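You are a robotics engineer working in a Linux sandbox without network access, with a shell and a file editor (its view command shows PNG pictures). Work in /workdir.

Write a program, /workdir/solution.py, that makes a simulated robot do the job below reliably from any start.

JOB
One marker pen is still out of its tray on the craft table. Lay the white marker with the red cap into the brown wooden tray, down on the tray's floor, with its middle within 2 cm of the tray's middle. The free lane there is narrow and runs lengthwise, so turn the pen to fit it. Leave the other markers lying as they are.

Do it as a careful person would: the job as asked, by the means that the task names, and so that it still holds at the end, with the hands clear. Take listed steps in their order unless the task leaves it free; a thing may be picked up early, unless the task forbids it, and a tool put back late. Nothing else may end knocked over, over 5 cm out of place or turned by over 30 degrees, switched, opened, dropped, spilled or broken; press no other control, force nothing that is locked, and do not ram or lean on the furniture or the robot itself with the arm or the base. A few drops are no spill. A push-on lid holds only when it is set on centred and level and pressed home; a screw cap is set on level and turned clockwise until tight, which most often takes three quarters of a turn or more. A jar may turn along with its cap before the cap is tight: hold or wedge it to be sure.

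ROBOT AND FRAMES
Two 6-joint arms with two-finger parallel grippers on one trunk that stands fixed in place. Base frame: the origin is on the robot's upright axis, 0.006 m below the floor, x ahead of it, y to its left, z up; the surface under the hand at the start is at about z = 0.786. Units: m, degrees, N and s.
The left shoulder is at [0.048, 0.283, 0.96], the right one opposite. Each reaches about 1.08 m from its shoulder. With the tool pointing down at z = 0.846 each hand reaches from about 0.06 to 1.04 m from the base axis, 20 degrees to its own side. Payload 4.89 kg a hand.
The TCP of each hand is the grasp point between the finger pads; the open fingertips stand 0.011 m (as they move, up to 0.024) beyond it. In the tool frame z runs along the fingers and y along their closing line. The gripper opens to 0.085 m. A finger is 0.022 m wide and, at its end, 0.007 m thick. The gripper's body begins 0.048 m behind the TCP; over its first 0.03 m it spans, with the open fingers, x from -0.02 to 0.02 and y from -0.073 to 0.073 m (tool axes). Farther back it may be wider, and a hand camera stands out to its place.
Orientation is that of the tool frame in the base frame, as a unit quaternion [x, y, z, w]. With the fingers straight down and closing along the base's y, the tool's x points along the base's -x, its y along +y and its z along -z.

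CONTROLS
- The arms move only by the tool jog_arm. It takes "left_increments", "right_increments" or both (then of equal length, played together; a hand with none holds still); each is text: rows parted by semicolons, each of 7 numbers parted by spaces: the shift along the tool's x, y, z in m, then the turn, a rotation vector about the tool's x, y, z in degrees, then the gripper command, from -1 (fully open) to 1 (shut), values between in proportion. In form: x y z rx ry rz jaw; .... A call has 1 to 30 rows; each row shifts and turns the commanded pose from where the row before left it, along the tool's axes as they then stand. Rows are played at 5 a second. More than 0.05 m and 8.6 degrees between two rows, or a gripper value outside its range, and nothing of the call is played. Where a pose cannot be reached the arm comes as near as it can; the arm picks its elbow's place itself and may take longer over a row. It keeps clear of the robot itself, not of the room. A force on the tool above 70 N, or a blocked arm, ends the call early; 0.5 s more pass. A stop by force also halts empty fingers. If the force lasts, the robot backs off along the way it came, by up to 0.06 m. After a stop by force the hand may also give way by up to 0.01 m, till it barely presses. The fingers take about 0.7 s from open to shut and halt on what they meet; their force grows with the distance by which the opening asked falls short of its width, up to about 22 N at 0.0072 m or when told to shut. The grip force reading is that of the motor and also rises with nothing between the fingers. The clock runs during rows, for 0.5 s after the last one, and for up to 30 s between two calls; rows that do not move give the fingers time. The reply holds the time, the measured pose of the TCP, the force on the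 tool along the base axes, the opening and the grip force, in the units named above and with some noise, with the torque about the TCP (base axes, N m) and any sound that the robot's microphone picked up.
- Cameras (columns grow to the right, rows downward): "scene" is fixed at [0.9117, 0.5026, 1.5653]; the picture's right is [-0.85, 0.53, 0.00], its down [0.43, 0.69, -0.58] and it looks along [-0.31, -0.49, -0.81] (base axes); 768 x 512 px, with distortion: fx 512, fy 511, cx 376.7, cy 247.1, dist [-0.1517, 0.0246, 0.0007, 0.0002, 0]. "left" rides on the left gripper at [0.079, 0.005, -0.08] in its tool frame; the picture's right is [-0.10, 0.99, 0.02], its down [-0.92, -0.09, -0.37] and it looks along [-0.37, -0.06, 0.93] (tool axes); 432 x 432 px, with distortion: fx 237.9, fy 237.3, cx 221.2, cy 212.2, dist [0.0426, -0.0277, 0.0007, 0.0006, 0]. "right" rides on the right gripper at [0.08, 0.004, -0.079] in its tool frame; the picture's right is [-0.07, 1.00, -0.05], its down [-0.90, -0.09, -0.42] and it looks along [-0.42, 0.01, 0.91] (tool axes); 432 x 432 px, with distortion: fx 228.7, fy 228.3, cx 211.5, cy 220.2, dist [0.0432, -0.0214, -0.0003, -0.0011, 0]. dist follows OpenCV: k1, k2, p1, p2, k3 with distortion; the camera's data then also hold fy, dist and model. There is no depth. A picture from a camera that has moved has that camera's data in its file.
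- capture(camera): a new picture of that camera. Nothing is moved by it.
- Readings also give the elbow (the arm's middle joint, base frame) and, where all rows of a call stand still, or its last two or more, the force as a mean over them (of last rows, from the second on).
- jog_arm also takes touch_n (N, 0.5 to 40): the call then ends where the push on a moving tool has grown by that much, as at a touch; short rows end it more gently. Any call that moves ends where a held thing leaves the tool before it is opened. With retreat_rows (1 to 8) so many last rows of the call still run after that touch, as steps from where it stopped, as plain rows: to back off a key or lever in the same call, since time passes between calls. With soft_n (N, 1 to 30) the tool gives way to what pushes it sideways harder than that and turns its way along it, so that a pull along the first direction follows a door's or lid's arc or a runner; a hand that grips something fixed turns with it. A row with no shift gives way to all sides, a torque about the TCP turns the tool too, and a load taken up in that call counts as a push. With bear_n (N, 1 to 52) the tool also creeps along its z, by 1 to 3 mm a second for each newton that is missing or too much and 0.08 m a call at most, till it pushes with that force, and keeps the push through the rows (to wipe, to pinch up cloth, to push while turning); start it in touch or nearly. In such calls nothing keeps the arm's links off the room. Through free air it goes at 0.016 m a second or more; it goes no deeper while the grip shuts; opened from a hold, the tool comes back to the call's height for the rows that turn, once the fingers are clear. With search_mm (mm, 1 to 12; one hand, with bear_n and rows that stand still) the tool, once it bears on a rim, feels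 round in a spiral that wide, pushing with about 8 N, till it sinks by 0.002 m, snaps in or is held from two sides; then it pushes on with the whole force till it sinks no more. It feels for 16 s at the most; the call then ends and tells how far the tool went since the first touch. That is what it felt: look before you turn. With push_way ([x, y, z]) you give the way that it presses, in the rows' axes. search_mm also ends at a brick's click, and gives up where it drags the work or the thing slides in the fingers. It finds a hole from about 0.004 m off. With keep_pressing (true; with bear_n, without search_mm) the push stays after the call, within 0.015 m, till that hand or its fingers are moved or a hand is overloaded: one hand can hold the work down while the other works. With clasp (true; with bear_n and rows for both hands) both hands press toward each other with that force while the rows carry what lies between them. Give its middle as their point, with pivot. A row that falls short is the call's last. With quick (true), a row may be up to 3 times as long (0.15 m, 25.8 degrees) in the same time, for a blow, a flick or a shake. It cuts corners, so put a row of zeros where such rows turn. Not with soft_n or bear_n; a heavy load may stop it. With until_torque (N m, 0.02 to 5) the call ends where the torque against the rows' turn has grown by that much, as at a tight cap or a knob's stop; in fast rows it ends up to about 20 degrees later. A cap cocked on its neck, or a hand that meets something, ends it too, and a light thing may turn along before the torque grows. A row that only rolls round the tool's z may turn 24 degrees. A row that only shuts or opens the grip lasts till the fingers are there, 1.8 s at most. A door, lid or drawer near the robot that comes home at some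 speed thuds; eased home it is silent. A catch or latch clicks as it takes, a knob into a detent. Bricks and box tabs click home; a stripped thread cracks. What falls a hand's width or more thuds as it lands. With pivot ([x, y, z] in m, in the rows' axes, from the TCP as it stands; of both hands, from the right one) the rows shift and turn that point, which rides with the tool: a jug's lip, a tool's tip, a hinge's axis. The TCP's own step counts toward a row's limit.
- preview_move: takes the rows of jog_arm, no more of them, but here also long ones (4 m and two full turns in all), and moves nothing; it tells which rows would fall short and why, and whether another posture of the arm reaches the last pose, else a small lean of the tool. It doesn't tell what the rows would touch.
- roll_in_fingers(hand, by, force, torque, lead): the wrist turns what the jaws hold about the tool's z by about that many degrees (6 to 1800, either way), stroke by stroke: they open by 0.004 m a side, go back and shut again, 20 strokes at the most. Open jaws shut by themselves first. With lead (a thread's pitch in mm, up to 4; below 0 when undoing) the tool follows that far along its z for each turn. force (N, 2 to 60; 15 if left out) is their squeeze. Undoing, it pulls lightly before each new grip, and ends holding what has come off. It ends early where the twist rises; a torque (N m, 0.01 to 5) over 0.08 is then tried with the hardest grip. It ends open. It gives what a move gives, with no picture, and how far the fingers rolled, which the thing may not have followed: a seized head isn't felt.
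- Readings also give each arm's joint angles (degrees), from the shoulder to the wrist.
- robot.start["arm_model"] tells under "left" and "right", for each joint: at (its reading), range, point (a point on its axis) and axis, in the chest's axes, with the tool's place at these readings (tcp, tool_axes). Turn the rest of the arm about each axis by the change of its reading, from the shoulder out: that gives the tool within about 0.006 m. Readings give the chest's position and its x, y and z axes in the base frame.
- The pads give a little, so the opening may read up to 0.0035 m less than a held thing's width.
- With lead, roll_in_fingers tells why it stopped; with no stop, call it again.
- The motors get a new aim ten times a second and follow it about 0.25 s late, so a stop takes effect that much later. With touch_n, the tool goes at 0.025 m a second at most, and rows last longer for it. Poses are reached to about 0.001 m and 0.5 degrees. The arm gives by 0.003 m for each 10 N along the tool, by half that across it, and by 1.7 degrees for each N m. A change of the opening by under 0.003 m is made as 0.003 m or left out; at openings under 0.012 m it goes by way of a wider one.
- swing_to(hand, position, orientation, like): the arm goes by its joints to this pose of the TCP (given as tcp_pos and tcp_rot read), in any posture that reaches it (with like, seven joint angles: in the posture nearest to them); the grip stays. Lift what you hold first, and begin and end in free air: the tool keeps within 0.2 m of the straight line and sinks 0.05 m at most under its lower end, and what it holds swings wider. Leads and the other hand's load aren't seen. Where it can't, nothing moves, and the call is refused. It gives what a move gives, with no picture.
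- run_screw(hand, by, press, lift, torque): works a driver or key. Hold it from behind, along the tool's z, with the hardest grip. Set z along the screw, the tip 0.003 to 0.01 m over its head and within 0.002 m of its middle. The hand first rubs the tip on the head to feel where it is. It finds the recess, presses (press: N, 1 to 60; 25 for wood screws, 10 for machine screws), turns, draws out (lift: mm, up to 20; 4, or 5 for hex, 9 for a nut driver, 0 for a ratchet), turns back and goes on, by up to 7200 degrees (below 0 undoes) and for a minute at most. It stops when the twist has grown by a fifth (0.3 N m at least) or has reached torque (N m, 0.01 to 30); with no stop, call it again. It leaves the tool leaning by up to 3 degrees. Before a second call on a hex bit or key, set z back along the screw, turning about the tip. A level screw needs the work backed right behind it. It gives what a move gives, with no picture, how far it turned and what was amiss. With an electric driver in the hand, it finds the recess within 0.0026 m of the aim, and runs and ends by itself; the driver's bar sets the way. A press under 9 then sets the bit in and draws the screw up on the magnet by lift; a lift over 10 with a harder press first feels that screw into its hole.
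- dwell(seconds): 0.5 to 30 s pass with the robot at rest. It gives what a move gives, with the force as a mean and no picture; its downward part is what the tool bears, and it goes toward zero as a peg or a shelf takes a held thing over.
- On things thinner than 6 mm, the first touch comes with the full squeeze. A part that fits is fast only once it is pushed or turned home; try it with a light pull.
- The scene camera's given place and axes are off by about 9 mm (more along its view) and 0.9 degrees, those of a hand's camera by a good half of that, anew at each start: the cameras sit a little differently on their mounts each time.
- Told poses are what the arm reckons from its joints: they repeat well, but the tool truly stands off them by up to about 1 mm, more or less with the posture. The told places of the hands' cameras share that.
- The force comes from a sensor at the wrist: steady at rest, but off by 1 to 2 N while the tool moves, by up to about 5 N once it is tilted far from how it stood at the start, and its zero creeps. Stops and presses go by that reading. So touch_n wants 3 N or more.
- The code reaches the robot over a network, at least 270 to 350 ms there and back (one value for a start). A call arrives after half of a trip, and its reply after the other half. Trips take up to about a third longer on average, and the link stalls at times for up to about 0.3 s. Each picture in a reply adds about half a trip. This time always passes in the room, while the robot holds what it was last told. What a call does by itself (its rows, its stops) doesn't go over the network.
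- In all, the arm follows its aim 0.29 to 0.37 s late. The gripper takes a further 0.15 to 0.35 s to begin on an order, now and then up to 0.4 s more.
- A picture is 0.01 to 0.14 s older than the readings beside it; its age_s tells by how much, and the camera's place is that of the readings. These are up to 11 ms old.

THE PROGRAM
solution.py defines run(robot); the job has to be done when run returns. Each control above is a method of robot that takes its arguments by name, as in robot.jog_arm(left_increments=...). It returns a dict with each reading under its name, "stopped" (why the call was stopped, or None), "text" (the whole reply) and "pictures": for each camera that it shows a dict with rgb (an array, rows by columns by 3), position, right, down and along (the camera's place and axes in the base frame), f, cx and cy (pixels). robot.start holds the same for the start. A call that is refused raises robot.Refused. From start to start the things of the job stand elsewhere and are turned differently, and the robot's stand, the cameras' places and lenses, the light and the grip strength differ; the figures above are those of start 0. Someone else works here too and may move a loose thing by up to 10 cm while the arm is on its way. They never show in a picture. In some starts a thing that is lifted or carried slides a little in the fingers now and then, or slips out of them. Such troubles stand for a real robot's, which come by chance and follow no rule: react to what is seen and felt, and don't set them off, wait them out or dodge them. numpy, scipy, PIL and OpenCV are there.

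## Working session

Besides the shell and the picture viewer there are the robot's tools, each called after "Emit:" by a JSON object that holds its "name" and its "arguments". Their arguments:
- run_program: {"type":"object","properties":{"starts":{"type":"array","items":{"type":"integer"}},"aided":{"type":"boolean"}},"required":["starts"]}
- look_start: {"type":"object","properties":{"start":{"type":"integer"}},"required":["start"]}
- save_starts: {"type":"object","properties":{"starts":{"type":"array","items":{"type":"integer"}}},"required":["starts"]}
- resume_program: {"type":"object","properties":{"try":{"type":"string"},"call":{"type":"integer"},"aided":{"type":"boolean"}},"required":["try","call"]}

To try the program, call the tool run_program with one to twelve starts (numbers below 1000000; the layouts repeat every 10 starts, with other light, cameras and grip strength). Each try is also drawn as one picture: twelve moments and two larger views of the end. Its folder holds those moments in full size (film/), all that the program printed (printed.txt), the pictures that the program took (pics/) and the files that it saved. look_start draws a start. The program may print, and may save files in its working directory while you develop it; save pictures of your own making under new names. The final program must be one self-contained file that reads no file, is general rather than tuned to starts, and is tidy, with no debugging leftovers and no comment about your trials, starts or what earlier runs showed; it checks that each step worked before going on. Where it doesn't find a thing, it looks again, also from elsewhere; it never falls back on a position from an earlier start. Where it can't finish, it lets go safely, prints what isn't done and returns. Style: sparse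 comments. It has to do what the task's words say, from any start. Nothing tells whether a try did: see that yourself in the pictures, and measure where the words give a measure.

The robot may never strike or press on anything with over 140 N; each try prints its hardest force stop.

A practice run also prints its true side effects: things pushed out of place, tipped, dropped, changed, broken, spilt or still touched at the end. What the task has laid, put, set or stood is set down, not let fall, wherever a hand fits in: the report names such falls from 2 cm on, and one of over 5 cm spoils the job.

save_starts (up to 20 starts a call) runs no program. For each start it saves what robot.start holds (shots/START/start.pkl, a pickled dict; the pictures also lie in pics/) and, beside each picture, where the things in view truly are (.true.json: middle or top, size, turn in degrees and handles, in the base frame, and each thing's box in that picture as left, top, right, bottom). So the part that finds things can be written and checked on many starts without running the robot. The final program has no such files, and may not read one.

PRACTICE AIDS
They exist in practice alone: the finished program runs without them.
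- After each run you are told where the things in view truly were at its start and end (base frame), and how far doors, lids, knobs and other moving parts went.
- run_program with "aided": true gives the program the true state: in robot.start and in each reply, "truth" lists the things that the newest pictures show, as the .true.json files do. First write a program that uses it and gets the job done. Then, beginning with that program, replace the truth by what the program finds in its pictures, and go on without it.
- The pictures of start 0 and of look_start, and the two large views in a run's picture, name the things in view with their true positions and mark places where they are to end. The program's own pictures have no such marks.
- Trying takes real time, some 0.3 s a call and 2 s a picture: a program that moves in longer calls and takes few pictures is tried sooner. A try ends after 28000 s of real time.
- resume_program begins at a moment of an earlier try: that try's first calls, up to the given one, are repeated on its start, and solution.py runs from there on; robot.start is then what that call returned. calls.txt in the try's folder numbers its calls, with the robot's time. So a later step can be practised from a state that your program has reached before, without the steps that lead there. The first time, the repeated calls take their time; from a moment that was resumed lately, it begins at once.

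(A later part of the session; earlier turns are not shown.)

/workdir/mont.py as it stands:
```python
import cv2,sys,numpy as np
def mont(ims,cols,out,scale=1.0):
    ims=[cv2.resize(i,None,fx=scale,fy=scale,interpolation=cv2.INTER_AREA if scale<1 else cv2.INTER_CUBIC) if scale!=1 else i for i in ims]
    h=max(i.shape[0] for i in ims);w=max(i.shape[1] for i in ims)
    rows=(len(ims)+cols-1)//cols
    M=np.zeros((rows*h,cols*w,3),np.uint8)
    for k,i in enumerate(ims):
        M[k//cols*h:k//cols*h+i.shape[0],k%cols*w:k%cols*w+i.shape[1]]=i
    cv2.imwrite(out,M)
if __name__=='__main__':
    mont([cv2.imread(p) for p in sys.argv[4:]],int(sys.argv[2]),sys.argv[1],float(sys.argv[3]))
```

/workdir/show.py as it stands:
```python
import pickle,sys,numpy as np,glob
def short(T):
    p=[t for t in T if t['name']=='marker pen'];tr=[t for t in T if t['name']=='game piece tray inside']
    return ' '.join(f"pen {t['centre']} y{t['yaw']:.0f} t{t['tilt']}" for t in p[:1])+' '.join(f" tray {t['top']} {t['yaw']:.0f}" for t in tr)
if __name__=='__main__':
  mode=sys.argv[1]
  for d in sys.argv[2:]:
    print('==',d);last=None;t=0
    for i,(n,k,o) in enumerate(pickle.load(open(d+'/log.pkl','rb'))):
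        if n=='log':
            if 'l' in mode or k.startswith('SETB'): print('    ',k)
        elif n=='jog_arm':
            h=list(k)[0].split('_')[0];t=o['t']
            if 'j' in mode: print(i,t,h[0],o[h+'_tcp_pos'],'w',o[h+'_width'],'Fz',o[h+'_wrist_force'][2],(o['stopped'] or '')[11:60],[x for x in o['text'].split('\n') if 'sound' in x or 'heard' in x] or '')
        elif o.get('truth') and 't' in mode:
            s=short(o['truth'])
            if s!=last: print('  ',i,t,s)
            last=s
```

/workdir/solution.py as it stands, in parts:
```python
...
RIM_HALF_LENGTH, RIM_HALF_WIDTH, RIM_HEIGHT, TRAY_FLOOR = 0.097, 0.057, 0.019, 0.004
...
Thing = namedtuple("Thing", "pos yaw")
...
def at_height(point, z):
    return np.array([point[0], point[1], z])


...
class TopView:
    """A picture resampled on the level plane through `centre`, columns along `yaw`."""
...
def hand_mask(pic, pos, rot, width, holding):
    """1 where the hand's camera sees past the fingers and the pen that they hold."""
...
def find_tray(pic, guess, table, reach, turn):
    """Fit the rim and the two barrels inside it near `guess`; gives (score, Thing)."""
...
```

Emit:
{"name": "run_program", "arguments": {"starts": [0,2,3,4,5,6,7,8], "aided": true}}

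```text
start 0: the program crashed; ended at 30 s after 16 calls; force stops 0; side effects: marker is still touched; picture: runs/006_start0/film.png
truly, at the start (base frame, m): marker pen middle [0.706, -0.162, 0.793], turned 110.0 degrees; game piece tray inside top [0.901, 0.155, 0.79], turned 115.0 degrees; marker pen middle [0.887, 0.186, 0.797], turned 25.0 degrees; marker pen middle [0.915, 0.126, 0.797], turned 25.0 degrees; label maker clear button middle [0.795, -0.316, 0.825], slid to -0.0 (shut 0.0, open 0.003); label maker print button middle [0.744, -0.378, 0.825], slid to -0.0 (shut 0.0, open 0.003); label maker b key middle [0.789, -0.362, 0.825], slid to -0.0 (shut 0.0, open 0.003); label maker n key middle [0.777, -0.376, 0.825], slid to -0.0 (shut 0.0, open 0.003); label maker v key middle [0.8, -0.348, 0.825], slid to -0.0 (shut 0.0, open 0.003); label maker m key middle [0.766, -0.39, 0.825], slid to -0.0 (shut 0.0, open 0.003); label maker c key middle [0.811, -0.334, 0.825], slid to -0.0 (shut 0.0, open 0.003); label maker x key middle [0.823, -0.32, 0.825], slid to -0.0 (shut 0.0, open 0.003); label maker z key middle [0.834, -0.306, 0.825], slid to -0.0 (shut 0.0, open 0.003); label maker h key middle [0.799, -0.382, 0.825], slid to -0.0 (shut 0.0, open 0.003); label maker g key middle [0.811, -0.368, 0.825], slid to -0.0 (shut 0.0, open 0.003); label maker j key middle [0.788, -0.396, 0.825], slid to -0.0 (shut 0.0, open 0.003)
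truly, at the end (base frame, m): marker pen middle [0.916, 0.133, 0.828], turned 25.0 degrees; game piece tray inside top [0.901, 0.155, 0.79], turned 115.0 degrees; marker pen middle [0.887, 0.186, 0.797], turned 25.0 degrees; marker pen middle [0.915, 0.126, 0.797], turned 25.0 degrees; game piece tray middle [0.901, 0.155, 0.796], turned 115.0 degrees; dish of pink paint middle [1.069, -0.029, 0.798], turned 102.0 degrees; ticket in a laminating pouch middle [1.152, 0.089, 0.786], turned 141.0 degrees; gift card middle [0.411, -0.533, 0.786], turned -131.0 degrees; gift card middle [0.31, -0.657, 0.786], turned -126.0 degrees; rubber stamp middle [0.485, -0.696, 0.822], turned -129.0 degrees; rubber stamp middle [0.535, -0.634, 0.822], turned -129.0 degrees; badge blank with its print middle [1.247, 0.181, 0.788], turned 80.0 degrees; knitting mill yarn guide middle [0.652, -0.719, 0.968], slid to 0.0 (shut 0.0, open 0.014); ink pad middle [0.4, -0.769, 0.793], turned -129.0 degrees; yarn ball middle [0.618, -0.547, 0.821], turned -14.0 degrees; badge blank with its print middle [1.305, 0.245, 0.788], turned 108.0 degrees
truly, parts that move: label maker clear button slides from 0 (shut) to 3 (open) mm: -0 at the start, -0 to -0 on the way, -0 at the end; label maker print button slides from 0 (shut) to 3 (open) mm: -0 at the start, -0 to -0 on the way, -0 at the end; label maker b key slides from 0 (shut) to 3 (open) mm: -0 at the start, -0 to -0 on the way, -0 at the end; label maker n key slides from 0 (shut) to 3 (open) mm: -0 at the start, -0 to -0 on the way, -0 at the end; label maker v key slides from 0 (shut) to 3 (open) mm: -0 at the start, -0 to -0 on the way, -0 at the end; label maker m key slides from 0 (shut) to 3 (open) mm: -0 at the start, -0 to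 -0 on the way, -0 at the end; label maker c key slides from 0 (shut) to 3 (open) mm: -0 at the start, -0 to -0 on the way, -0 at the end; label maker x key slides from 0 (shut) to 3 (open) mm: -0 at the start, -0 to -0 on the way, -0 at the end
Traceback (most recent call last):
  File "solution.py", line 659, in run
    try: _run(_Proxy(robot))
         ~~~~^^^^^^^^^^^^^^^
  File "solution.py", line 636, in run
    if job.work():
       ~~~~~~~~^^
  File "solution.py", line 625, in work
    self.place()
    ~~~~~~~~~~^^
  File "solution.py", line 596, in place
    self.hold_over(free_lane(pic, self.tray), CARRY_HEIGHT - 0.01, 0.015)
                   ~~~~~~~~~^^^^^^^^^^^^^^^^
  File "solution.py", line 278, in free_lane
    lines.append(steady_line(band_middles(view, -view.red, stations, v, 0.013)))
                 ~~~~~~~~~~~^^^^^^^^^^^^^^^^^^^^^^^^^^^^^^^^^^^^^^^^^^^^^^^^^^^
  File "solution.py", line 183, in steady_line
    u, v = middles[middles[:, 2] > 0.05, :2].T
                   ~~~~~~~^^^^^^
IndexError: too many indices for array: array is 1-dimensional, but 2 were indexed

start 2: the program crashed; ended at 30 s after 17 calls; force stops 0; side effects: marker is still touched; picture: runs/006_start2/film.png
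truly, at the start (base frame, m): marker pen middle [0.767, -0.666, 0.796], turned 156.0 degrees; game piece tray inside top [0.736, -0.375, 0.793], turned -149.0 degrees; marker pen middle [0.708, -0.392, 0.8], turned 121.0 degrees; marker pen middle [0.764, -0.358, 0.8], turned 121.0 degrees; plywood door sign middle [0.659, 0.191, 0.795], turned -84.0 degrees
truly, at the end (base frame, m): marker pen middle [0.743, -0.37, 0.834], turned 121.0 degrees; game piece tray inside top [0.736, -0.375, 0.793], turned -149.0 degrees; marker pen middle [0.708, -0.392, 0.8], turned 121.0 degrees; marker pen middle [0.764, -0.358, 0.8], turned 121.0 degrees; game piece tray middle [0.736, -0.375, 0.799], turned -149.0 degrees; dish of pink paint middle [0.891, -0.35, 0.802], turned 138.0 degrees; paint dauber middle [0.892, -0.485, 0.832], turned 90.0 degrees; ticket in a laminating pouch middle [0.877, -0.205, 0.79], turned -176.0 degrees; badge blank with its print middle [0.878, -0.074, 0.792], turned 123.0 degrees; label maker power switch middle [0.902, -0.709, 0.831], slid to 0.0 (shut 0.0, open 0.014); label maker q key middle [0.867, -0.741, 0.828], slid to -0.0 (shut 0.0, open 0.003); badge blank with its print middle [0.888, 0.004, 0.792], turned 152.0 degrees; label maker w key middle [0.881, -0.753, 0.828], slid to -0.0 (shut 0.0, open 0.003); label maker a key middle [0.861, -0.763, 0.828], slid to -0.0 (shut 0.0, open 0.003); label maker e key middle [0.895, -0.764, 0.828], slid to -0.0 (shut 0.0, open 0.003); label maker s key middle [0.874, -0.775, 0.828], slid to -0.0 (shut 0.0, open 0.003)
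truly, parts that move: label maker q key slides from 0 (shut) to 3 (open) mm: -0 at the start, -0 to -0 on the way, -0 at the end; label maker a key slides from 0 (shut) to 3 (open) mm: -0 at the start, -0 to -0 on the way, -0 at the end; label maker z key slides from 0 (shut) to 3 (open) mm: -0 at the start, -0 to -0 on the way, -0 at the end; label maker w key slides from 0 (shut) to 3 (open) mm: -0 at the start, -0 to -0 on the way, -0 at the end; label maker s key slides from 0 (shut) to 3 (open) mm: -0 at the start, -0 to -0 on the way, -0 at the end; label maker x key slides from 0 (shut) to 3 (open) mm: -0 at the start, -0 to -0 on the way, -0 at the end; label maker power switch slides from 0 (shut) to 14 (open) mm: 0 at the start, 0 to 0 on the way, 0 at the end; label maker e key slides from 0 (shut) to 3 (open) mm: -0 at the start, -0 to -0 on the way, -0 at the end
Traceback (most recent call last):
  File "solution.py", line 659, in run
    try: _run(_Proxy(robot))
         ~~~~^^^^^^^^^^^^^^^
  File "solution.py", line 636, in run
    if job.work():
       ~~~~~~~~^^
  File "solution.py", line 625, in work
    self.place()
    ~~~~~~~~~~^^
  File "solution.py", line 596, in place
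    self.hold_over(free_lane(pic, self.tray), CARRY_HEIGHT - 0.01, 0.015)
                   ~~~~~~~~~^^^^^^^^^^^^^^^^
  File "solution.py", line 278, in free_lane
    lines.append(steady_line(band_middles(view, -view.red, stations, v, 0.013)))
                 ~~~~~~~~~~~^^^^^^^^^^^^^^^^^^^^^^^^^^^^^^^^^^^^^^^^^^^^^^^^^^^
  File "solution.py", line 183, in steady_line
    u, v = middles[middles[:, 2] > 0.05, :2].T
                   ~~~~~~~^^^^^^
IndexError: too many indices for array: array is 1-dimensional, but 2 were indexed

start 3: the program crashed; ended at 31 s after 17 calls; force stops 0; side effects: marker is still touched; picture: runs/006_start3/film.png
truly, at the start (base frame, m): marker pen middle [0.365, -0.153, 0.784], turned 140.0 degrees; game piece tray inside top [0.469, 0.16, 0.781], turned 134.0 degrees; marker pen middle [0.446, 0.184, 0.788], turned 44.0 degrees; marker pen middle [0.492, 0.136, 0.788], turned 44.0 degrees; paint dauber middle [0.629, -0.212, 0.819], turned 121.0 degrees; label maker z key middle [0.601, -0.382, 0.816], slid to -0.0 (shut 0.0, open 0.003); label maker a key middle [0.623, -0.375, 0.816], slid to -0.0 (shut 0.0, open 0.003); badge blank with its print middle [0.687, 0.26, 0.779], turned 114.0 degrees; label maker q key middle [0.644, -0.369, 0.816], slid to -0.0 (shut 0.0, open 0.003); label maker x key middle [0.599, -0.4, 0.816], slid to -0.0 (shut 0.0, open 0.003); label maker clear button middle [0.573, -0.412, 0.816], slid to -0.0 (shut 0.0, open 0.003); label maker s key middle [0.621, -0.393, 0.816], slid to -0.0 (shut 0.0, open 0.003); badge blank with its print middle [0.708, 0.336, 0.779], turned 142.0 degrees; label maker w key middle [0.642, -0.386, 0.816], slid to -0.0 (shut 0.0, open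 0.003); dish of pink paint middle [0.59, -0.06, 0.789], turned 138.0 degrees; label maker c key middle [0.597, -0.418, 0.816], slid to -0.0 (shut 0.0, open 0.003)
truly, at the end (base frame, m): marker pen middle [0.465, 0.171, 0.818], turned -137.0 degrees; game piece tray inside top [0.469, 0.16, 0.781], turned 134.0 degrees; marker pen middle [0.446, 0.184, 0.788], turned 44.0 degrees; marker pen middle [0.492, 0.136, 0.788], turned 44.0 degrees; game piece tray middle [0.469, 0.16, 0.787], turned 134.0 degrees; ticket in a laminating pouch middle [0.656, 0.122, 0.777], turned 174.0 degrees; badge blank with its print middle [0.687, 0.26, 0.779], turned 114.0 degrees; badge blank with its print middle [0.708, 0.336, 0.779], turned 142.0 degrees; badge blank with its print middle [0.7, 0.409, 0.779], turned 164.0 degrees; label maker print button middle [0.564, -0.491, 0.816], slid to -0.0 (shut 0.0, open 0.003); yarn ball middle [0.549, -0.701, 0.812], turned 19.0 degrees; plywood door sign middle [0.499, 0.53, 0.783], turned -91.0 degrees; label maker m key middle [0.589, -0.489, 0.816], slid to -0.0 (shut 0.0, open 0.003); label maker l key middle [0.607, -0.518, 0.816], slid to -0.0 (shut 0.0, open 0.003); label maker n key middle [0.591, -0.471, 0.816], slid to -0.0 (shut 0.0, open 0.003); label maker k key middle [0.609, -0.5, 0.816], slid to -0.0 (shut 0.0, open 0.003)
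truly, parts that move: label maker z key slides from 0 (shut) to 3 (open) mm: -0 at the start, -0 to -0 on the way, -0 at the end; label maker a key slides from 0 (shut) to 3 (open) mm: -0 at the start, -0 to -0 on the way, -0 at the end; label maker q key slides from 0 (shut) to 3 (open) mm: -0 at the start, -0 to -0 on the way, -0 at the end; label maker x key slides from 0 (shut) to 3 (open) mm: -0 at the start, -0 to -0 on the way, -0 at the end; label maker clear button slides from 0 (shut) to 3 (open) mm: -0 at the start, -0 to -0 on the way, -0 at the end; label maker s key slides from 0 (shut) to 3 (open) mm: -0 at the start, -0 to -0 on the way, -0 at the end; label maker w key slides from 0 (shut) to 3 (open) mm: -0 at the start, -0 to -0 on the way, -0 at the end; label maker c key slides from 0 (shut) to 3 (open) mm: -0 at the start, -0 to -0 on the way, -0 at the end
Traceback (most recent call last):
  File "solution.py", line 659, in run
    try: _run(_Proxy(robot))
         ~~~~^^^^^^^^^^^^^^^
  File "solution.py", line 636, in run
    if job.work():
       ~~~~~~~~^^
  File "solution.py", line 625, in work
    self.place()
    ~~~~~~~~~~^^
  File "solution.py", line 596, in place
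    self.hold_over(free_lane(pic, self.tray), CARRY_HEIGHT - 0.01, 0.015)
                   ~~~~~~~~~^^^^^^^^^^^^^^^^
  File "solution.py", line 278, in free_lane
    lines.append(steady_line(band_middles(view, -view.red, stations, v, 0.013)))
                 ~~~~~~~~~~~^^^^^^^^^^^^^^^^^^^^^^^^^^^^^^^^^^^^^^^^^^^^^^^^^^^
  File "solution.py", line 183, in steady_line
    u, v = middles[middles[:, 2] > 0.05, :2].T
                   ~~~~~~~^^^^^^
IndexError: too many indices for array: array is 1-dimensional, but 2 were indexed

start 4: the program ran to its end; ended at 53 s after 34 calls; force stops 0; side effects: none; picture: runs/006_start4/film.png
truly, at the start (base frame, m): marker pen middle [0.38, -0.146, 0.796], turned 144.0 degrees; game piece tray inside top [0.358, 0.158, 0.793], turned 33.0 degrees; marker pen middle [0.385, 0.176, 0.8], turned -57.0 degrees; marker pen middle [0.33, 0.14, 0.8], turned -57.0 degrees; badge press ram middle [0.753, 0.449, 0.914], slid to -0.0 (shut 0.0, open 0.064); badge blank with its print middle [0.543, 0.377, 0.792], turned 150.0 degrees; badge blank with its print middle [0.548, 0.292, 0.792], turned 121.0 degrees; badge blank with its print middle [0.549, 0.45, 0.792], turned 175.0 degrees; paint dauber middle [0.546, -0.179, 0.832], turned 70.0 degrees; badge press middle [0.808, 0.449, 0.877], turned -90.0 degrees; laminator inlet roller middle [0.775, 0.169, 0.828], slid to -0.0 (shut 0.0, open 0.003); label maker q key middle [0.579, -0.33, 0.828], slid to -0.0 (shut 0.0, open 0.003); dish of pink paint middle [0.551, -0.046, 0.802], turned 80.0 degrees; label maker a key middle [0.558, -0.339, 0.828], slid to -0.0 (shut 0.0, open 0.003); heat press heat dial middle [0.635, 0.604, 0.843], turned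 to 0.0 degrees (shut 0.0, open 120.0); label maker z key middle [0.537, -0.347, 0.828], slid to -0.0 (shut 0.0, open 0.003)
truly, at the end (base frame, m): marker pen middle [0.356, 0.16, 0.8], turned 123.0 degrees; game piece tray inside top [0.358, 0.158, 0.793], turned 33.0 degrees; marker pen middle [0.385, 0.176, 0.8], turned -57.0 degrees; marker pen middle [0.33, 0.14, 0.8], turned -57.0 degrees; game piece tray middle [0.358, 0.158, 0.799], turned 33.0 degrees; ticket in a laminating pouch middle [0.537, 0.16, 0.79], turned 180.0 degrees; badge blank with its print middle [0.548, 0.292, 0.792], turned 121.0 degrees; dish of pink paint middle [0.551, -0.046, 0.802], turned 80.0 degrees; badge blank with its print middle [0.543, 0.377, 0.792], turned 150.0 degrees; yarn ball middle [0.52, -0.67, 0.825], turned 25.0 degrees; label maker print button middle [0.512, -0.46, 0.828], slid to -0.0 (shut 0.0, open 0.003); label maker m key middle [0.536, -0.455, 0.828], slid to -0.0 (shut 0.0, open 0.003); label maker l key middle [0.557, -0.483, 0.828], slid to -0.0 (shut 0.0, open 0.003); label maker n key middle [0.536, -0.437, 0.828], slid to -0.0 (shut 0.0, open 0.003); label maker k key middle [0.557, -0.465, 0.828], slid to -0.0 (shut 0.0, open 0.003); label maker p key middle [0.578, -0.492, 0.828], slid to -0.0 (shut 0.0, open 0.003)
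truly, parts that move: badge press ram slides from 0 (shut) to 64 (open) mm: -0 at the start, -0 to -0 on the way, -0 at the end; laminator inlet roller slides from 0 (shut) to 3 (open) mm: -0 at the start, -0 to -0 on the way, -0 at the end; label maker q key slides from 0 (shut) to 3 (open) mm: -0 at the start, -0 to -0 on the way, -0 at the end; label maker a key slides from 0 (shut) to 3 (open) mm: -0 at the start, -0 to -0 on the way, -0 at the end; heat press heat dial turns from 0 (shut) to 120 (open) degrees: 0 at the start, 0 to 0 on the way, 0 at the end; label maker z key slides from 0 (shut) to 3 (open) mm: -0 at the start, -0 to -0 on the way, -0 at the end; laminator outlet roller slides from 0 (shut) to 3 (open) mm: -0 at the start, -0 to -0 on the way, -0 at the end; label maker print button slides from 0 (shut) to 3 (open) mm: -0 at the start, -0 to -0 on the way, -0 at the end
Trying again: the marker is not where it was measured.
The red marker lies in the tray.

start 5: the program ran to its end; ended at 48 s after 28 calls; force stops 0; side effects: none; picture: runs/006_start5/film.png
truly, at the start (base frame, m): marker pen middle [0.345, -0.216, 0.794], turned 142.0 degrees; game piece tray inside top [0.41, 0.236, 0.791], turned -81.0 degrees; marker pen middle [0.415, 0.203, 0.798], turned -171.0 degrees; marker pen middle [0.404, 0.268, 0.798], turned -171.0 degrees; paint dauber middle [0.581, -0.218, 0.83], turned 85.0 degrees; dish of pink paint middle [0.6, -0.109, 0.8], turned 85.0 degrees; photo printer power switch middle [0.868, -0.204, 0.879], slid to 0.0 (shut 0.0, open 0.014); photo printer print button middle [0.859, -0.32, 0.876], slid to -0.0 (shut 0.0, open 0.003); badge blank with its print middle [0.637, 0.211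, 0.79], turned 108.0 degrees; laminator mode dial middle [0.871, -0.045, 0.881], turned to 0.0 degrees (shut 0.0, open 120.0); badge blank with its print middle [0.646, 0.286, 0.79], turned 144.0 degrees; game piece tray middle [0.41, 0.236, 0.797], turned -81.0 degrees; photo printer middle [0.818, -0.262, 0.83], turned -95.0 degrees; photo printer paper cassette middle [0.873, -0.266, 0.798], slid to 0.0 (shut 0.0, open 0.1); badge blank with its print middle [0.665, 0.356, 0.79], turned 165.0 degrees; ticket in a laminating pouch middle [0.604, 0.062, 0.788], turned -174.0 degrees
truly, at the end (base frame, m): marker pen middle [0.403, 0.234, 0.798], turned -171.0 degrees; game piece tray inside top [0.41, 0.236, 0.791], turned -81.0 degrees; marker pen middle [0.415, 0.203, 0.798], turned -171.0 degrees; marker pen middle [0.405, 0.268, 0.798], turned -171.0 degrees; game piece tray middle [0.41, 0.236, 0.797], turned -81.0 degrees; plywood door sign middle [0.451, 0.456, 0.793], turned -128.0 degrees; badge blank with its print middle [0.637, 0.211, 0.79], turned 108.0 degrees; badge blank with its print middle [0.646, 0.286, 0.79], turned 144.0 degrees; ticket in a laminating pouch middle [0.604, 0.062, 0.788], turned -174.0 degrees; badge blank with its print middle [0.665, 0.356, 0.79], turned 165.0 degrees; label maker print button middle [0.547, -0.547, 0.826], slid to -0.0 (shut 0.0, open 0.003); label maker m key middle [0.572, -0.543, 0.826], slid to -0.0 (shut 0.0, open 0.003); coaster with a transfer middle [0.624, 0.46, 0.789], turned -92.0 degrees; label maker n key middle [0.573, -0.526, 0.826], slid to -0.0 (shut 0.0, open 0.003); label maker clear button middle [0.553, -0.467, 0.826], slid to -0.0 (shut 0.0, open 0.003); label maker b key middle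 [0.574, -0.508, 0.826], slid to -0.0 (shut 0.0, open 0.003)
truly, parts that move: photo printer power switch slides from 0 (shut) to 14 (open) mm: 0 at the start, 0 to 0 on the way, 0 at the end; photo printer print button slides from 0 (shut) to 3 (open) mm: -0 at the start, -0 to -0 on the way, -0 at the end; laminator mode dial turns from 0 (shut) to 120 (open) degrees: 0 at the start, 0 to 0 on the way, 0 at the end; photo printer paper cassette slides from 0 (shut) to 100 (open) mm: 0 at the start, 0 to 0 on the way, 0 at the end; badge press ram slides from 0 (shut) to 64 (open) mm: -0 at the start, -0 to -0 on the way, -0 at the end; heat press heat dial turns from 0 (shut) to 120 (open) degrees: 0 at the start, 0 to 0 on the way, 0 at the end; knitting mill yarn guide slides from 0 (shut) to 14 (open) mm: 0 at the start, 0 to 0 on the way, 0 at the end; label maker clear button slides from 0 (shut) to 3 (open) mm: -0 at the start, -0 to -0 on the way, -0 at the end
The red marker lies in the tray.

start 6: the program ran to its end; ended at 44 s after 27 calls; force stops 0; side effects: none; picture: runs/006_start6/film.png
truly, at the start (base frame, m): marker pen middle [0.398, -0.261, 0.795], turned 141.0 degrees; game piece tray inside top [0.339, -0.076, 0.792], turned 131.0 degrees; marker pen middle [0.317, -0.05, 0.799], turned 41.0 degrees; marker pen middle [0.36, -0.1, 0.799], turned 41.0 degrees; label maker p key middle [0.558, -0.447, 0.827], slid to -0.0 (shut 0.0, open 0.003); label maker l key middle [0.538, -0.435, 0.827], slid to -0.0 (shut 0.0, open 0.003); label maker o key middle [0.56, -0.429, 0.827], slid to -0.0 (shut 0.0, open 0.003); label maker k key middle [0.54, -0.417, 0.827], slid to -0.0 (shut 0.0, open 0.003); label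 maker i key middle [0.562, -0.411, 0.827], slid to -0.0 (shut 0.0, open 0.003); label maker m key middle [0.52, -0.406, 0.827], slid to -0.0 (shut 0.0, open 0.003); label maker j key middle [0.542, -0.4, 0.827], slid to -0.0 (shut 0.0, open 0.003); label maker print button middle [0.496, -0.409, 0.827], slid to -0.0 (shut 0.0, open 0.003); yarn ball middle [0.496, -0.558, 0.823], turned 75.0 degrees; label maker u key middle [0.564, -0.393, 0.827], slid to -0.0 (shut 0.0, open 0.003); label maker n key middle [0.522, -0.388, 0.827], slid to -0.0 (shut 0.0, open 0.003); label maker h key middle [0.544, -0.382, 0.827], slid to -0.0 (shut 0.0, open 0.003)
truly, at the end (base frame, m): marker pen middle [0.337, -0.079, 0.799], turned -140.0 degrees; game piece tray inside top [0.339, -0.076, 0.792], turned 131.0 degrees; marker pen middle [0.317, -0.05, 0.799], turned 41.0 degrees; marker pen middle [0.36, -0.1, 0.799], turned 41.0 degrees; game piece tray middle [0.339, -0.076, 0.798], turned 131.0 degrees; paint dauber middle [0.493, -0.103, 0.831], turned 120.0 degrees; dish of pink paint middle [0.51, 0.078, 0.801], turned 72.0 degrees; plywood door sign middle [0.337, 0.647, 0.794], turned -90.0 degrees; label maker z key middle [0.532, -0.299, 0.827], slid to -0.0 (shut 0.0, open 0.003); label maker clear button middle [0.504, -0.329, 0.827], slid to -0.0 (shut 0.0, open 0.003); label maker a key middle [0.553, -0.292, 0.827], slid to -0.0 (shut 0.0, open 0.003); label maker x key middle [0.53, -0.317, 0.827], slid to -0.0 (shut 0.0, open 0.003); label maker q key middle [0.575, -0.285, 0.827], slid to -0.0 (shut 0.0, open 0.003); label maker s key middle [0.551, -0.31, 0.827], slid to -0.0 (shut 0.0, open 0.003); coaster with a transfer middle [0.497, 0.606, 0.79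], turned -88.0 degrees; label maker c key middle [0.528, -0.335, 0.827], slid to -0.0 (shut 0.0, open 0.003)
truly, parts that move: label maker p key slides from 0 (shut) to 3 (open) mm: -0 at the start, -0 to -0 on the way, -0 at the end; label maker l key slides from 0 (shut) to 3 (open) mm: -0 at the start, -0 to -0 on the way, -0 at the end; label maker o key slides from 0 (shut) to 3 (open) mm: -0 at the start, -0 to -0 on the way, -0 at the end; label maker k key slides from 0 (shut) to 3 (open) mm: -0 at the start, -0 to -0 on the way, -0 at the end; label maker i key slides from 0 (shut) to 3 (open) mm: -0 at the start, -0 to -0 on the way, -0 at the end; label maker m key slides from 0 (shut) to 3 (open) mm: -0 at the start, -0 to -0 on the way, -0 at the end; label maker j key slides from 0 (shut) to 3 (open) mm: -0 at the start, -0 to -0 on the way, -0 at the end; label maker print button slides from 0 (shut) to 3 (open) mm: -0 at the start, -0 to -0 on the way, -0 at the end
The red marker lies in the tray.

start 7: the program ran to its end; ended at 46 s after 27 calls; force stops 0; side effects: none; picture: runs/006_start7/film.png
truly, at the start (base frame, m): marker pen middle [0.381, -0.309, 0.797], turned 145.0 degrees; game piece tray inside top [0.358, 0.016, 0.794], turned 101.0 degrees; marker pen middle [0.352, 0.049, 0.801], turned 11.0 degrees; marker pen middle [0.365, -0.016, 0.801], turned 11.0 degrees; label maker print button middle [0.492, -0.409, 0.828], slid to -0.0 (shut 0.0, open 0.003); paint dauber middle [0.524, -0.118, 0.832], turned 56.0 degrees; yarn ball middle [0.425, -0.59, 0.825], turned 56.0 degrees; label maker l key middle [0.539, -0.428, 0.828], slid to -0.0 (shut 0.0, open 0.003); label maker m key middle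 [0.516, -0.403, 0.828], slid to -0.0 (shut 0.0, open 0.003); label maker k key middle [0.538, -0.41, 0.828], slid to -0.0 (shut 0.0, open 0.003); label maker p key middle [0.56, -0.436, 0.828], slid to -0.0 (shut 0.0, open 0.003); label maker n key middle [0.515, -0.385, 0.828], slid to -0.0 (shut 0.0, open 0.003); label maker o key middle [0.559, -0.418, 0.828], slid to -0.0 (shut 0.0, open 0.003); label maker j key middle [0.536, -0.392, 0.828], slid to -0.0 (shut 0.0, open 0.003); label maker i key middle [0.558, -0.4, 0.828], slid to -0.0 (shut 0.0, open 0.003); label maker b key middle [0.514, -0.367, 0.828], slid to -0.0 (shut 0.0, open 0.003)
truly, at the end (base frame, m): marker pen middle [0.355, 0.017, 0.801], turned -169.0 degrees; game piece tray inside top [0.358, 0.016, 0.794], turned 101.0 degrees; marker pen middle [0.352, 0.049, 0.801], turned 11.0 degrees; marker pen middle [0.365, -0.016, 0.801], turned 11.0 degrees; game piece tray middle [0.358, 0.016, 0.8], turned 101.0 degrees; paint dauber middle [0.524, -0.118, 0.832], turned 56.0 degrees; dish of pink paint middle [0.549, 0.097, 0.802], turned 73.0 degrees; ticket in a laminating pouch middle [0.486, 0.223, 0.79], turned 165.0 degrees; plywood door sign middle [0.369, 0.668, 0.796], turned -92.0 degrees; coaster with a transfer middle [0.527, 0.621, 0.792], turned -90.0 degrees; label maker z key middle [0.509, -0.295, 0.828], slid to -0.0 (shut 0.0, open 0.003); label maker a key middle [0.529, -0.285, 0.828], slid to -0.0 (shut 0.0, open 0.003); badge blank with its print middle [0.559, 0.52, 0.792], turned 170.0 degrees; label maker q key middle [0.55, -0.274, 0.828], slid to -0.0 (shut 0.0, open 0.003); coaster with a transfer middle [0.532, 0.726, 0.792], turned -96.0 degrees; label maker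 s key middle [0.531, -0.302, 0.828], slid to -0.0 (shut 0.0, open 0.003)
truly, parts that move: label maker print button slides from 0 (shut) to 3 (open) mm: -0 at the start, -0 to -0 on the way, -0 at the end; label maker l key slides from 0 (shut) to 3 (open) mm: -0 at the start, -0 to -0 on the way, -0 at the end; label maker m key slides from 0 (shut) to 3 (open) mm: -0 at the start, -0 to -0 on the way, -0 at the end; label maker k key slides from 0 (shut) to 3 (open) mm: -0 at the start, -0 to -0 on the way, -0 at the end; label maker p key slides from 0 (shut) to 3 (open) mm: -0 at the start, -0 to -0 on the way, -0 at the end; label maker n key slides from 0 (shut) to 3 (open) mm: -0 at the start, -0 to -0 on the way, -0 at the end; label maker o key slides from 0 (shut) to 3 (open) mm: -0 at the start, -0 to -0 on the way, -0 at the end; label maker j key slides from 0 (shut) to 3 (open) mm: -0 at the start, -0 to -0 on the way, -0 at the end
The red marker lies in the tray.

start 8: the program ran to its end; ended at 46 s after 27 calls; force stops 0; side effects: none; picture: runs/006_start8/film.png
truly, at the start (base frame, m): marker pen middle [0.567, -0.178, 0.781], turned 156.0 degrees; game piece tray inside top [0.586, 0.178, 0.778], turned -177.0 degrees; marker pen middle [0.553, 0.176, 0.785], turned 93.0 degrees; marker pen middle [0.618, 0.18, 0.785], turned 93.0 degrees; label maker clear button middle [0.743, -0.296, 0.812], slid to -0.0 (shut 0.0, open 0.003); label maker z key middle [0.763, -0.261, 0.812], slid to -0.0 (shut 0.0, open 0.003); label maker x key middle [0.765, -0.279, 0.812], slid to -0.0 (shut 0.0, open 0.003); label maker c key middle [0.767, -0.297, 0.812], slid to -0.0 (shut 0.0, open 0.003); label maker v key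 middle [0.769, -0.315, 0.812], slid to -0.0 (shut 0.0, open 0.003); label maker b key middle [0.771, -0.333, 0.812], slid to -0.0 (shut 0.0, open 0.003); label maker s key middle [0.785, -0.268, 0.812], slid to -0.0 (shut 0.0, open 0.003); label maker a key middle [0.783, -0.25, 0.812], slid to -0.0 (shut 0.0, open 0.003); label maker d key middle [0.787, -0.286, 0.812], slid to -0.0 (shut 0.0, open 0.003); label maker print button middle [0.752, -0.376, 0.812], slid to -0.0 (shut 0.0, open 0.003); label maker f key middle [0.789, -0.303, 0.812], slid to -0.0 (shut 0.0, open 0.003); label maker n key middle [0.773, -0.35, 0.812], slid to -0.0 (shut 0.0, open 0.003)
truly, at the end (base frame, m): marker pen middle [0.586, 0.187, 0.785], turned 92.0 degrees; game piece tray inside top [0.586, 0.178, 0.778], turned -177.0 degrees; marker pen middle [0.553, 0.176, 0.785], turned 93.0 degrees; marker pen middle [0.618, 0.18, 0.785], turned 93.0 degrees; game piece tray middle [0.586, 0.178, 0.784], turned -177.0 degrees; ticket in a laminating pouch middle [0.706, 0.243, 0.774], turned -174.0 degrees; dish of pink paint middle [0.731, 0.003, 0.786], turned 146.0 degrees; badge blank with its print middle [0.712, 0.381, 0.776], turned 118.0 degrees; paint dauber middle [0.696, -0.083, 0.816], turned 147.0 degrees; badge blank with its print middle [0.685, 0.461, 0.776], turned 147.0 degrees; laminator middle [0.968, 0.282, 0.816], turned -84.0 degrees; gift card middle [0.627, -0.722, 0.774], turned -86.0 degrees
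truly, parts that move: label maker clear button slides from 0 (shut) to 3 (open) mm: -0 at the start, -0 to -0 on the way, -0 at the end; label maker z key slides from 0 (shut) to 3 (open) mm: -0 at the start, -0 to -0 on the way, -0 at the end; label maker x key slides from 0 (shut) to 3 (open) mm: -0 at the start, -0 to -0 on the way, -0 at the end; label maker c key slides from 0 (shut) to 3 (open) mm: -0 at the start, -0 to -0 on the way, -0 at the end; label maker v key slides from 0 (shut) to 3 (open) mm: -0 at the start, -0 to -0 on the way, -0 at the end; label maker b key slides from 0 (shut) to 3 (open) mm: -0 at the start, -0 to -0 on the way, -0 at the end; label maker s key slides from 0 (shut) to 3 (open) mm: -0 at the start, -0 to -0 on the way, -0 at the end; label maker a key slides from 0 (shut) to 3 (open) mm: -0 at the start, -0 to -0 on the way, -0 at the end
The red marker lies in the tray.
```

```bash
cd /workdir; python show.py lt runs/006_start{4,8}; python show.py l runs/006_start{0,3,5} | cut -c1-90
```

```text
== runs/006_start4
   0 0 pen [0.38, -0.146, 0.796] y144 t0 tray [0.358, 0.158, 0.793] 33
     measure [ 0.3785 -0.1438  0.8012] 143.5 -0.0034 0.0009
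   8 12.8 pen [0.419, -0.057, 0.796] y142 t0 tray [0.358, 0.158, 0.793] 33
     SETBACK the marker is not where it was measured
     measure [ 0.4171 -0.0545  0.8003] 141.9 -0.0143 0.0006
     touch True 0.7893 [ 0.4174 -0.0547  0.8002] 142.3
   23 30.1 pen [0.419, -0.056, 0.797] y142 t0 tray [0.358, 0.158, 0.793] 33
     hold -0.0014 0.0010 0.0425
   26 32.5 pen [0.419, -0.056, 0.833] y142 t0 tray [0.358, 0.158, 0.793] 33
     hold -0.0009 0.0005 0.0420
   29 35.7 pen [0.351, 0.167, 0.832] y123 t0 tray [0.358, 0.158, 0.793] 33
     hold -0.0004 0.0000 0.0415
     tray 0.7183 [0.3549 0.1603 0.7933] 303.5
   33 37.7 pen [0.357, 0.159, 0.821] y123 t0 tray [0.358, 0.158, 0.793] 33
     hold 0.0001 0.0000 0.0415
     tray 0.8503 [0.3549 0.1613 0.7933] 303.5
     lane [0.355  0.1614 0.7933] 303.5
     down True [ 0.0001 -0.0001  0.0009]
   44 50.4 pen [0.356, 0.16, 0.8] y123 t0 tray [0.358, 0.158, 0.793] 33
     measure [0.3545 0.162  0.8009] 123.1 -0.0087 0.0005
     tray 0.8494 [0.3559 0.1603 0.7933] 303.5
     verify [-0.0014  0.0017  0.0076] -0.0087
== runs/006_start8
   0 0 pen [0.567, -0.178, 0.781] y156 t0 tray [0.586, 0.178, 0.778] -177
     measure [ 0.5712 -0.1815  0.776 ] 155.9 -0.0305 0.0005
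     touch True 0.7738 [ 0.5708 -0.1821  0.779 ] 156.0
   14 21.1 pen [0.567, -0.179, 0.781] y156 t0 tray [0.586, 0.178, 0.778] -177
     hold -0.0007 -0.0015 0.0415
   17 23.5 pen [0.567, -0.179, 0.817] y156 t0 tray [0.586, 0.178, 0.778] -177
     hold -0.0007 0.0000 0.0420
   20 27.6 pen [0.592, 0.176, 0.818] y92 t0 tray [0.586, 0.178, 0.778] -177
     hold -0.0017 -0.0000 0.0420
     tray 0.7690 [0.584  0.178  0.7778] 93.0
   24 29.9 pen [0.585, 0.184, 0.807] y92 t0 tray [0.586, 0.178, 0.778] -177
     hold -0.0017 -0.0000 0.0420
     tray 0.7470 [0.584  0.179  0.7778] 93.5
     lane [0.5846 0.179  0.7778] 91.9
     down True [0.0012 0.001  0.0002]
   35 43.2 pen [0.586, 0.187, 0.785] y92 t0 tray [0.586, 0.178, 0.778] -177
     measure [0.5857 0.1821 0.7862] 91.3 0.0097 0.0007
     tray 0.8525 [0.584  0.176  0.7778] 92.5
     verify [0.0017 0.0061 0.0084] 0.0097
== runs/006_start0
     measure [ 0.7059 -0.1667  0.7884] 109.5 0.0109 0.0007
     touch True 0.7862 [ 0.7075 -0.1691  0.7867] 109.8
     hold -0.0038 -0.0010 0.0425
     hold -0.0038 0.0000 0.0425
     hold -0.0038 -0.0000 0.0420
     tray 0.7842 [0.8982 0.1572 0.7902] 25.0
== runs/006_start3
     measure [ 0.3669 -0.15    0.7847] 139.8 0.0234 0.0006
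     touch True 0.7774 [ 0.3679 -0.1506  0.7829] 139.9
     hold -0.0025 0.0040 0.0415
     hold -0.0020 0.0005 0.0410
     hold -0.0010 0.0005 0.0405
     tray 0.8660 [0.4671 0.1591 0.7814] 43.5
== runs/006_start5
     measure [ 0.3414 -0.2186  0.7832] 142.5 -0.0188 0.0007
     touch True 0.7874 [ 0.342  -0.2187  0.7846] 142.8
     hold -0.0018 -0.0050 0.0415
     hold -0.0013 0.0000 0.0410
     hold -0.0018 0.0000 0.0420
     tray 0.7344 [0.403  0.233  0.7914] 188.0
     hold -0.0013 0.0005 0.0415
     tray 0.6906 [0.403  0.234  0.7914] 188.5
     lane [0.4028 0.2349 0.7914] 189.3
     down True [ 0.0006 -0.0003  0.0002]
     measure [0.4013 0.2344 0.7997] -170.6 -0.0094 0.0005
     tray 0.7768 [0.41   0.235  0.7914] 190.0
     verify [-0.0087 -0.0005  0.0084] -0.0094
```

```bash
cd /workdir; cat > logs.py <<'E'
import pickle,numpy as np
def looks(d):
    st={}
    for i,(n,k,o) in enumerate(pickle.load(open(d+'/log.pkl','rb'))):
        if n in('start','jog_arm'): st.update(o)
        if n=='capture':
            c=k['camera'];yield i,c,dict(st),o['pictures'][c],o.get('truth')
def bgr(v): return (np.exp(np.dstack([v.blue,v.light,v.red+v.light]))-25).clip(0,255).astype('u1')
E
cat > t5.py <<'E'
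from logs import *
from solution import *
from mont import mont
ims=[]
for s in (0,2,3,4,5,6,7,8):
    L=[l for l in looks(f'runs/006_start{s}') if l[1]!='scene' and l[2][l[1]+'_width']<.018][-1:]
    for i,c,st,pic,T in L:
        pos=np.array(st[c+'_tcp_pos']);R=Rotation.from_quat(st[c+'_tcp_rot']);x=R.apply([1,0,0]);yaw=np.arctan2(x[1],x[0])
        pic['clear']=hand_mask(pic,pos,R,st[c+'_width'],True)
        z=T[1]['top'][2]-.004
        sc,t=find_tray(pic,Thing(pos,yaw),z,.05,8)
        v=TopView(pic,at_height(t.pos,z+RIM_HEIGHT),.125,.075,.0007,t.yaw);im=bgr(v)
        cv2.drawContours(im,cv2.findContours((v.seen<.5).astype('u1'),1,1)[0],-1,(0,255,0))
        for a in(-1,1):
            for b in (-.03,0,.03): cv2.circle(im,(int((a*.097+.125)/.0007),int((b+.075)/.0007)),1,(255,255,0),-1);cv2.circle(im,(int((2*b+.125)/.0007),int((a*.057+.075)/.0007)),1,(255,255,0),-1)
        ims.append(im)
mont(ims,4,'view/a.png')
E
python t5.py
```

```text
(no output)
```

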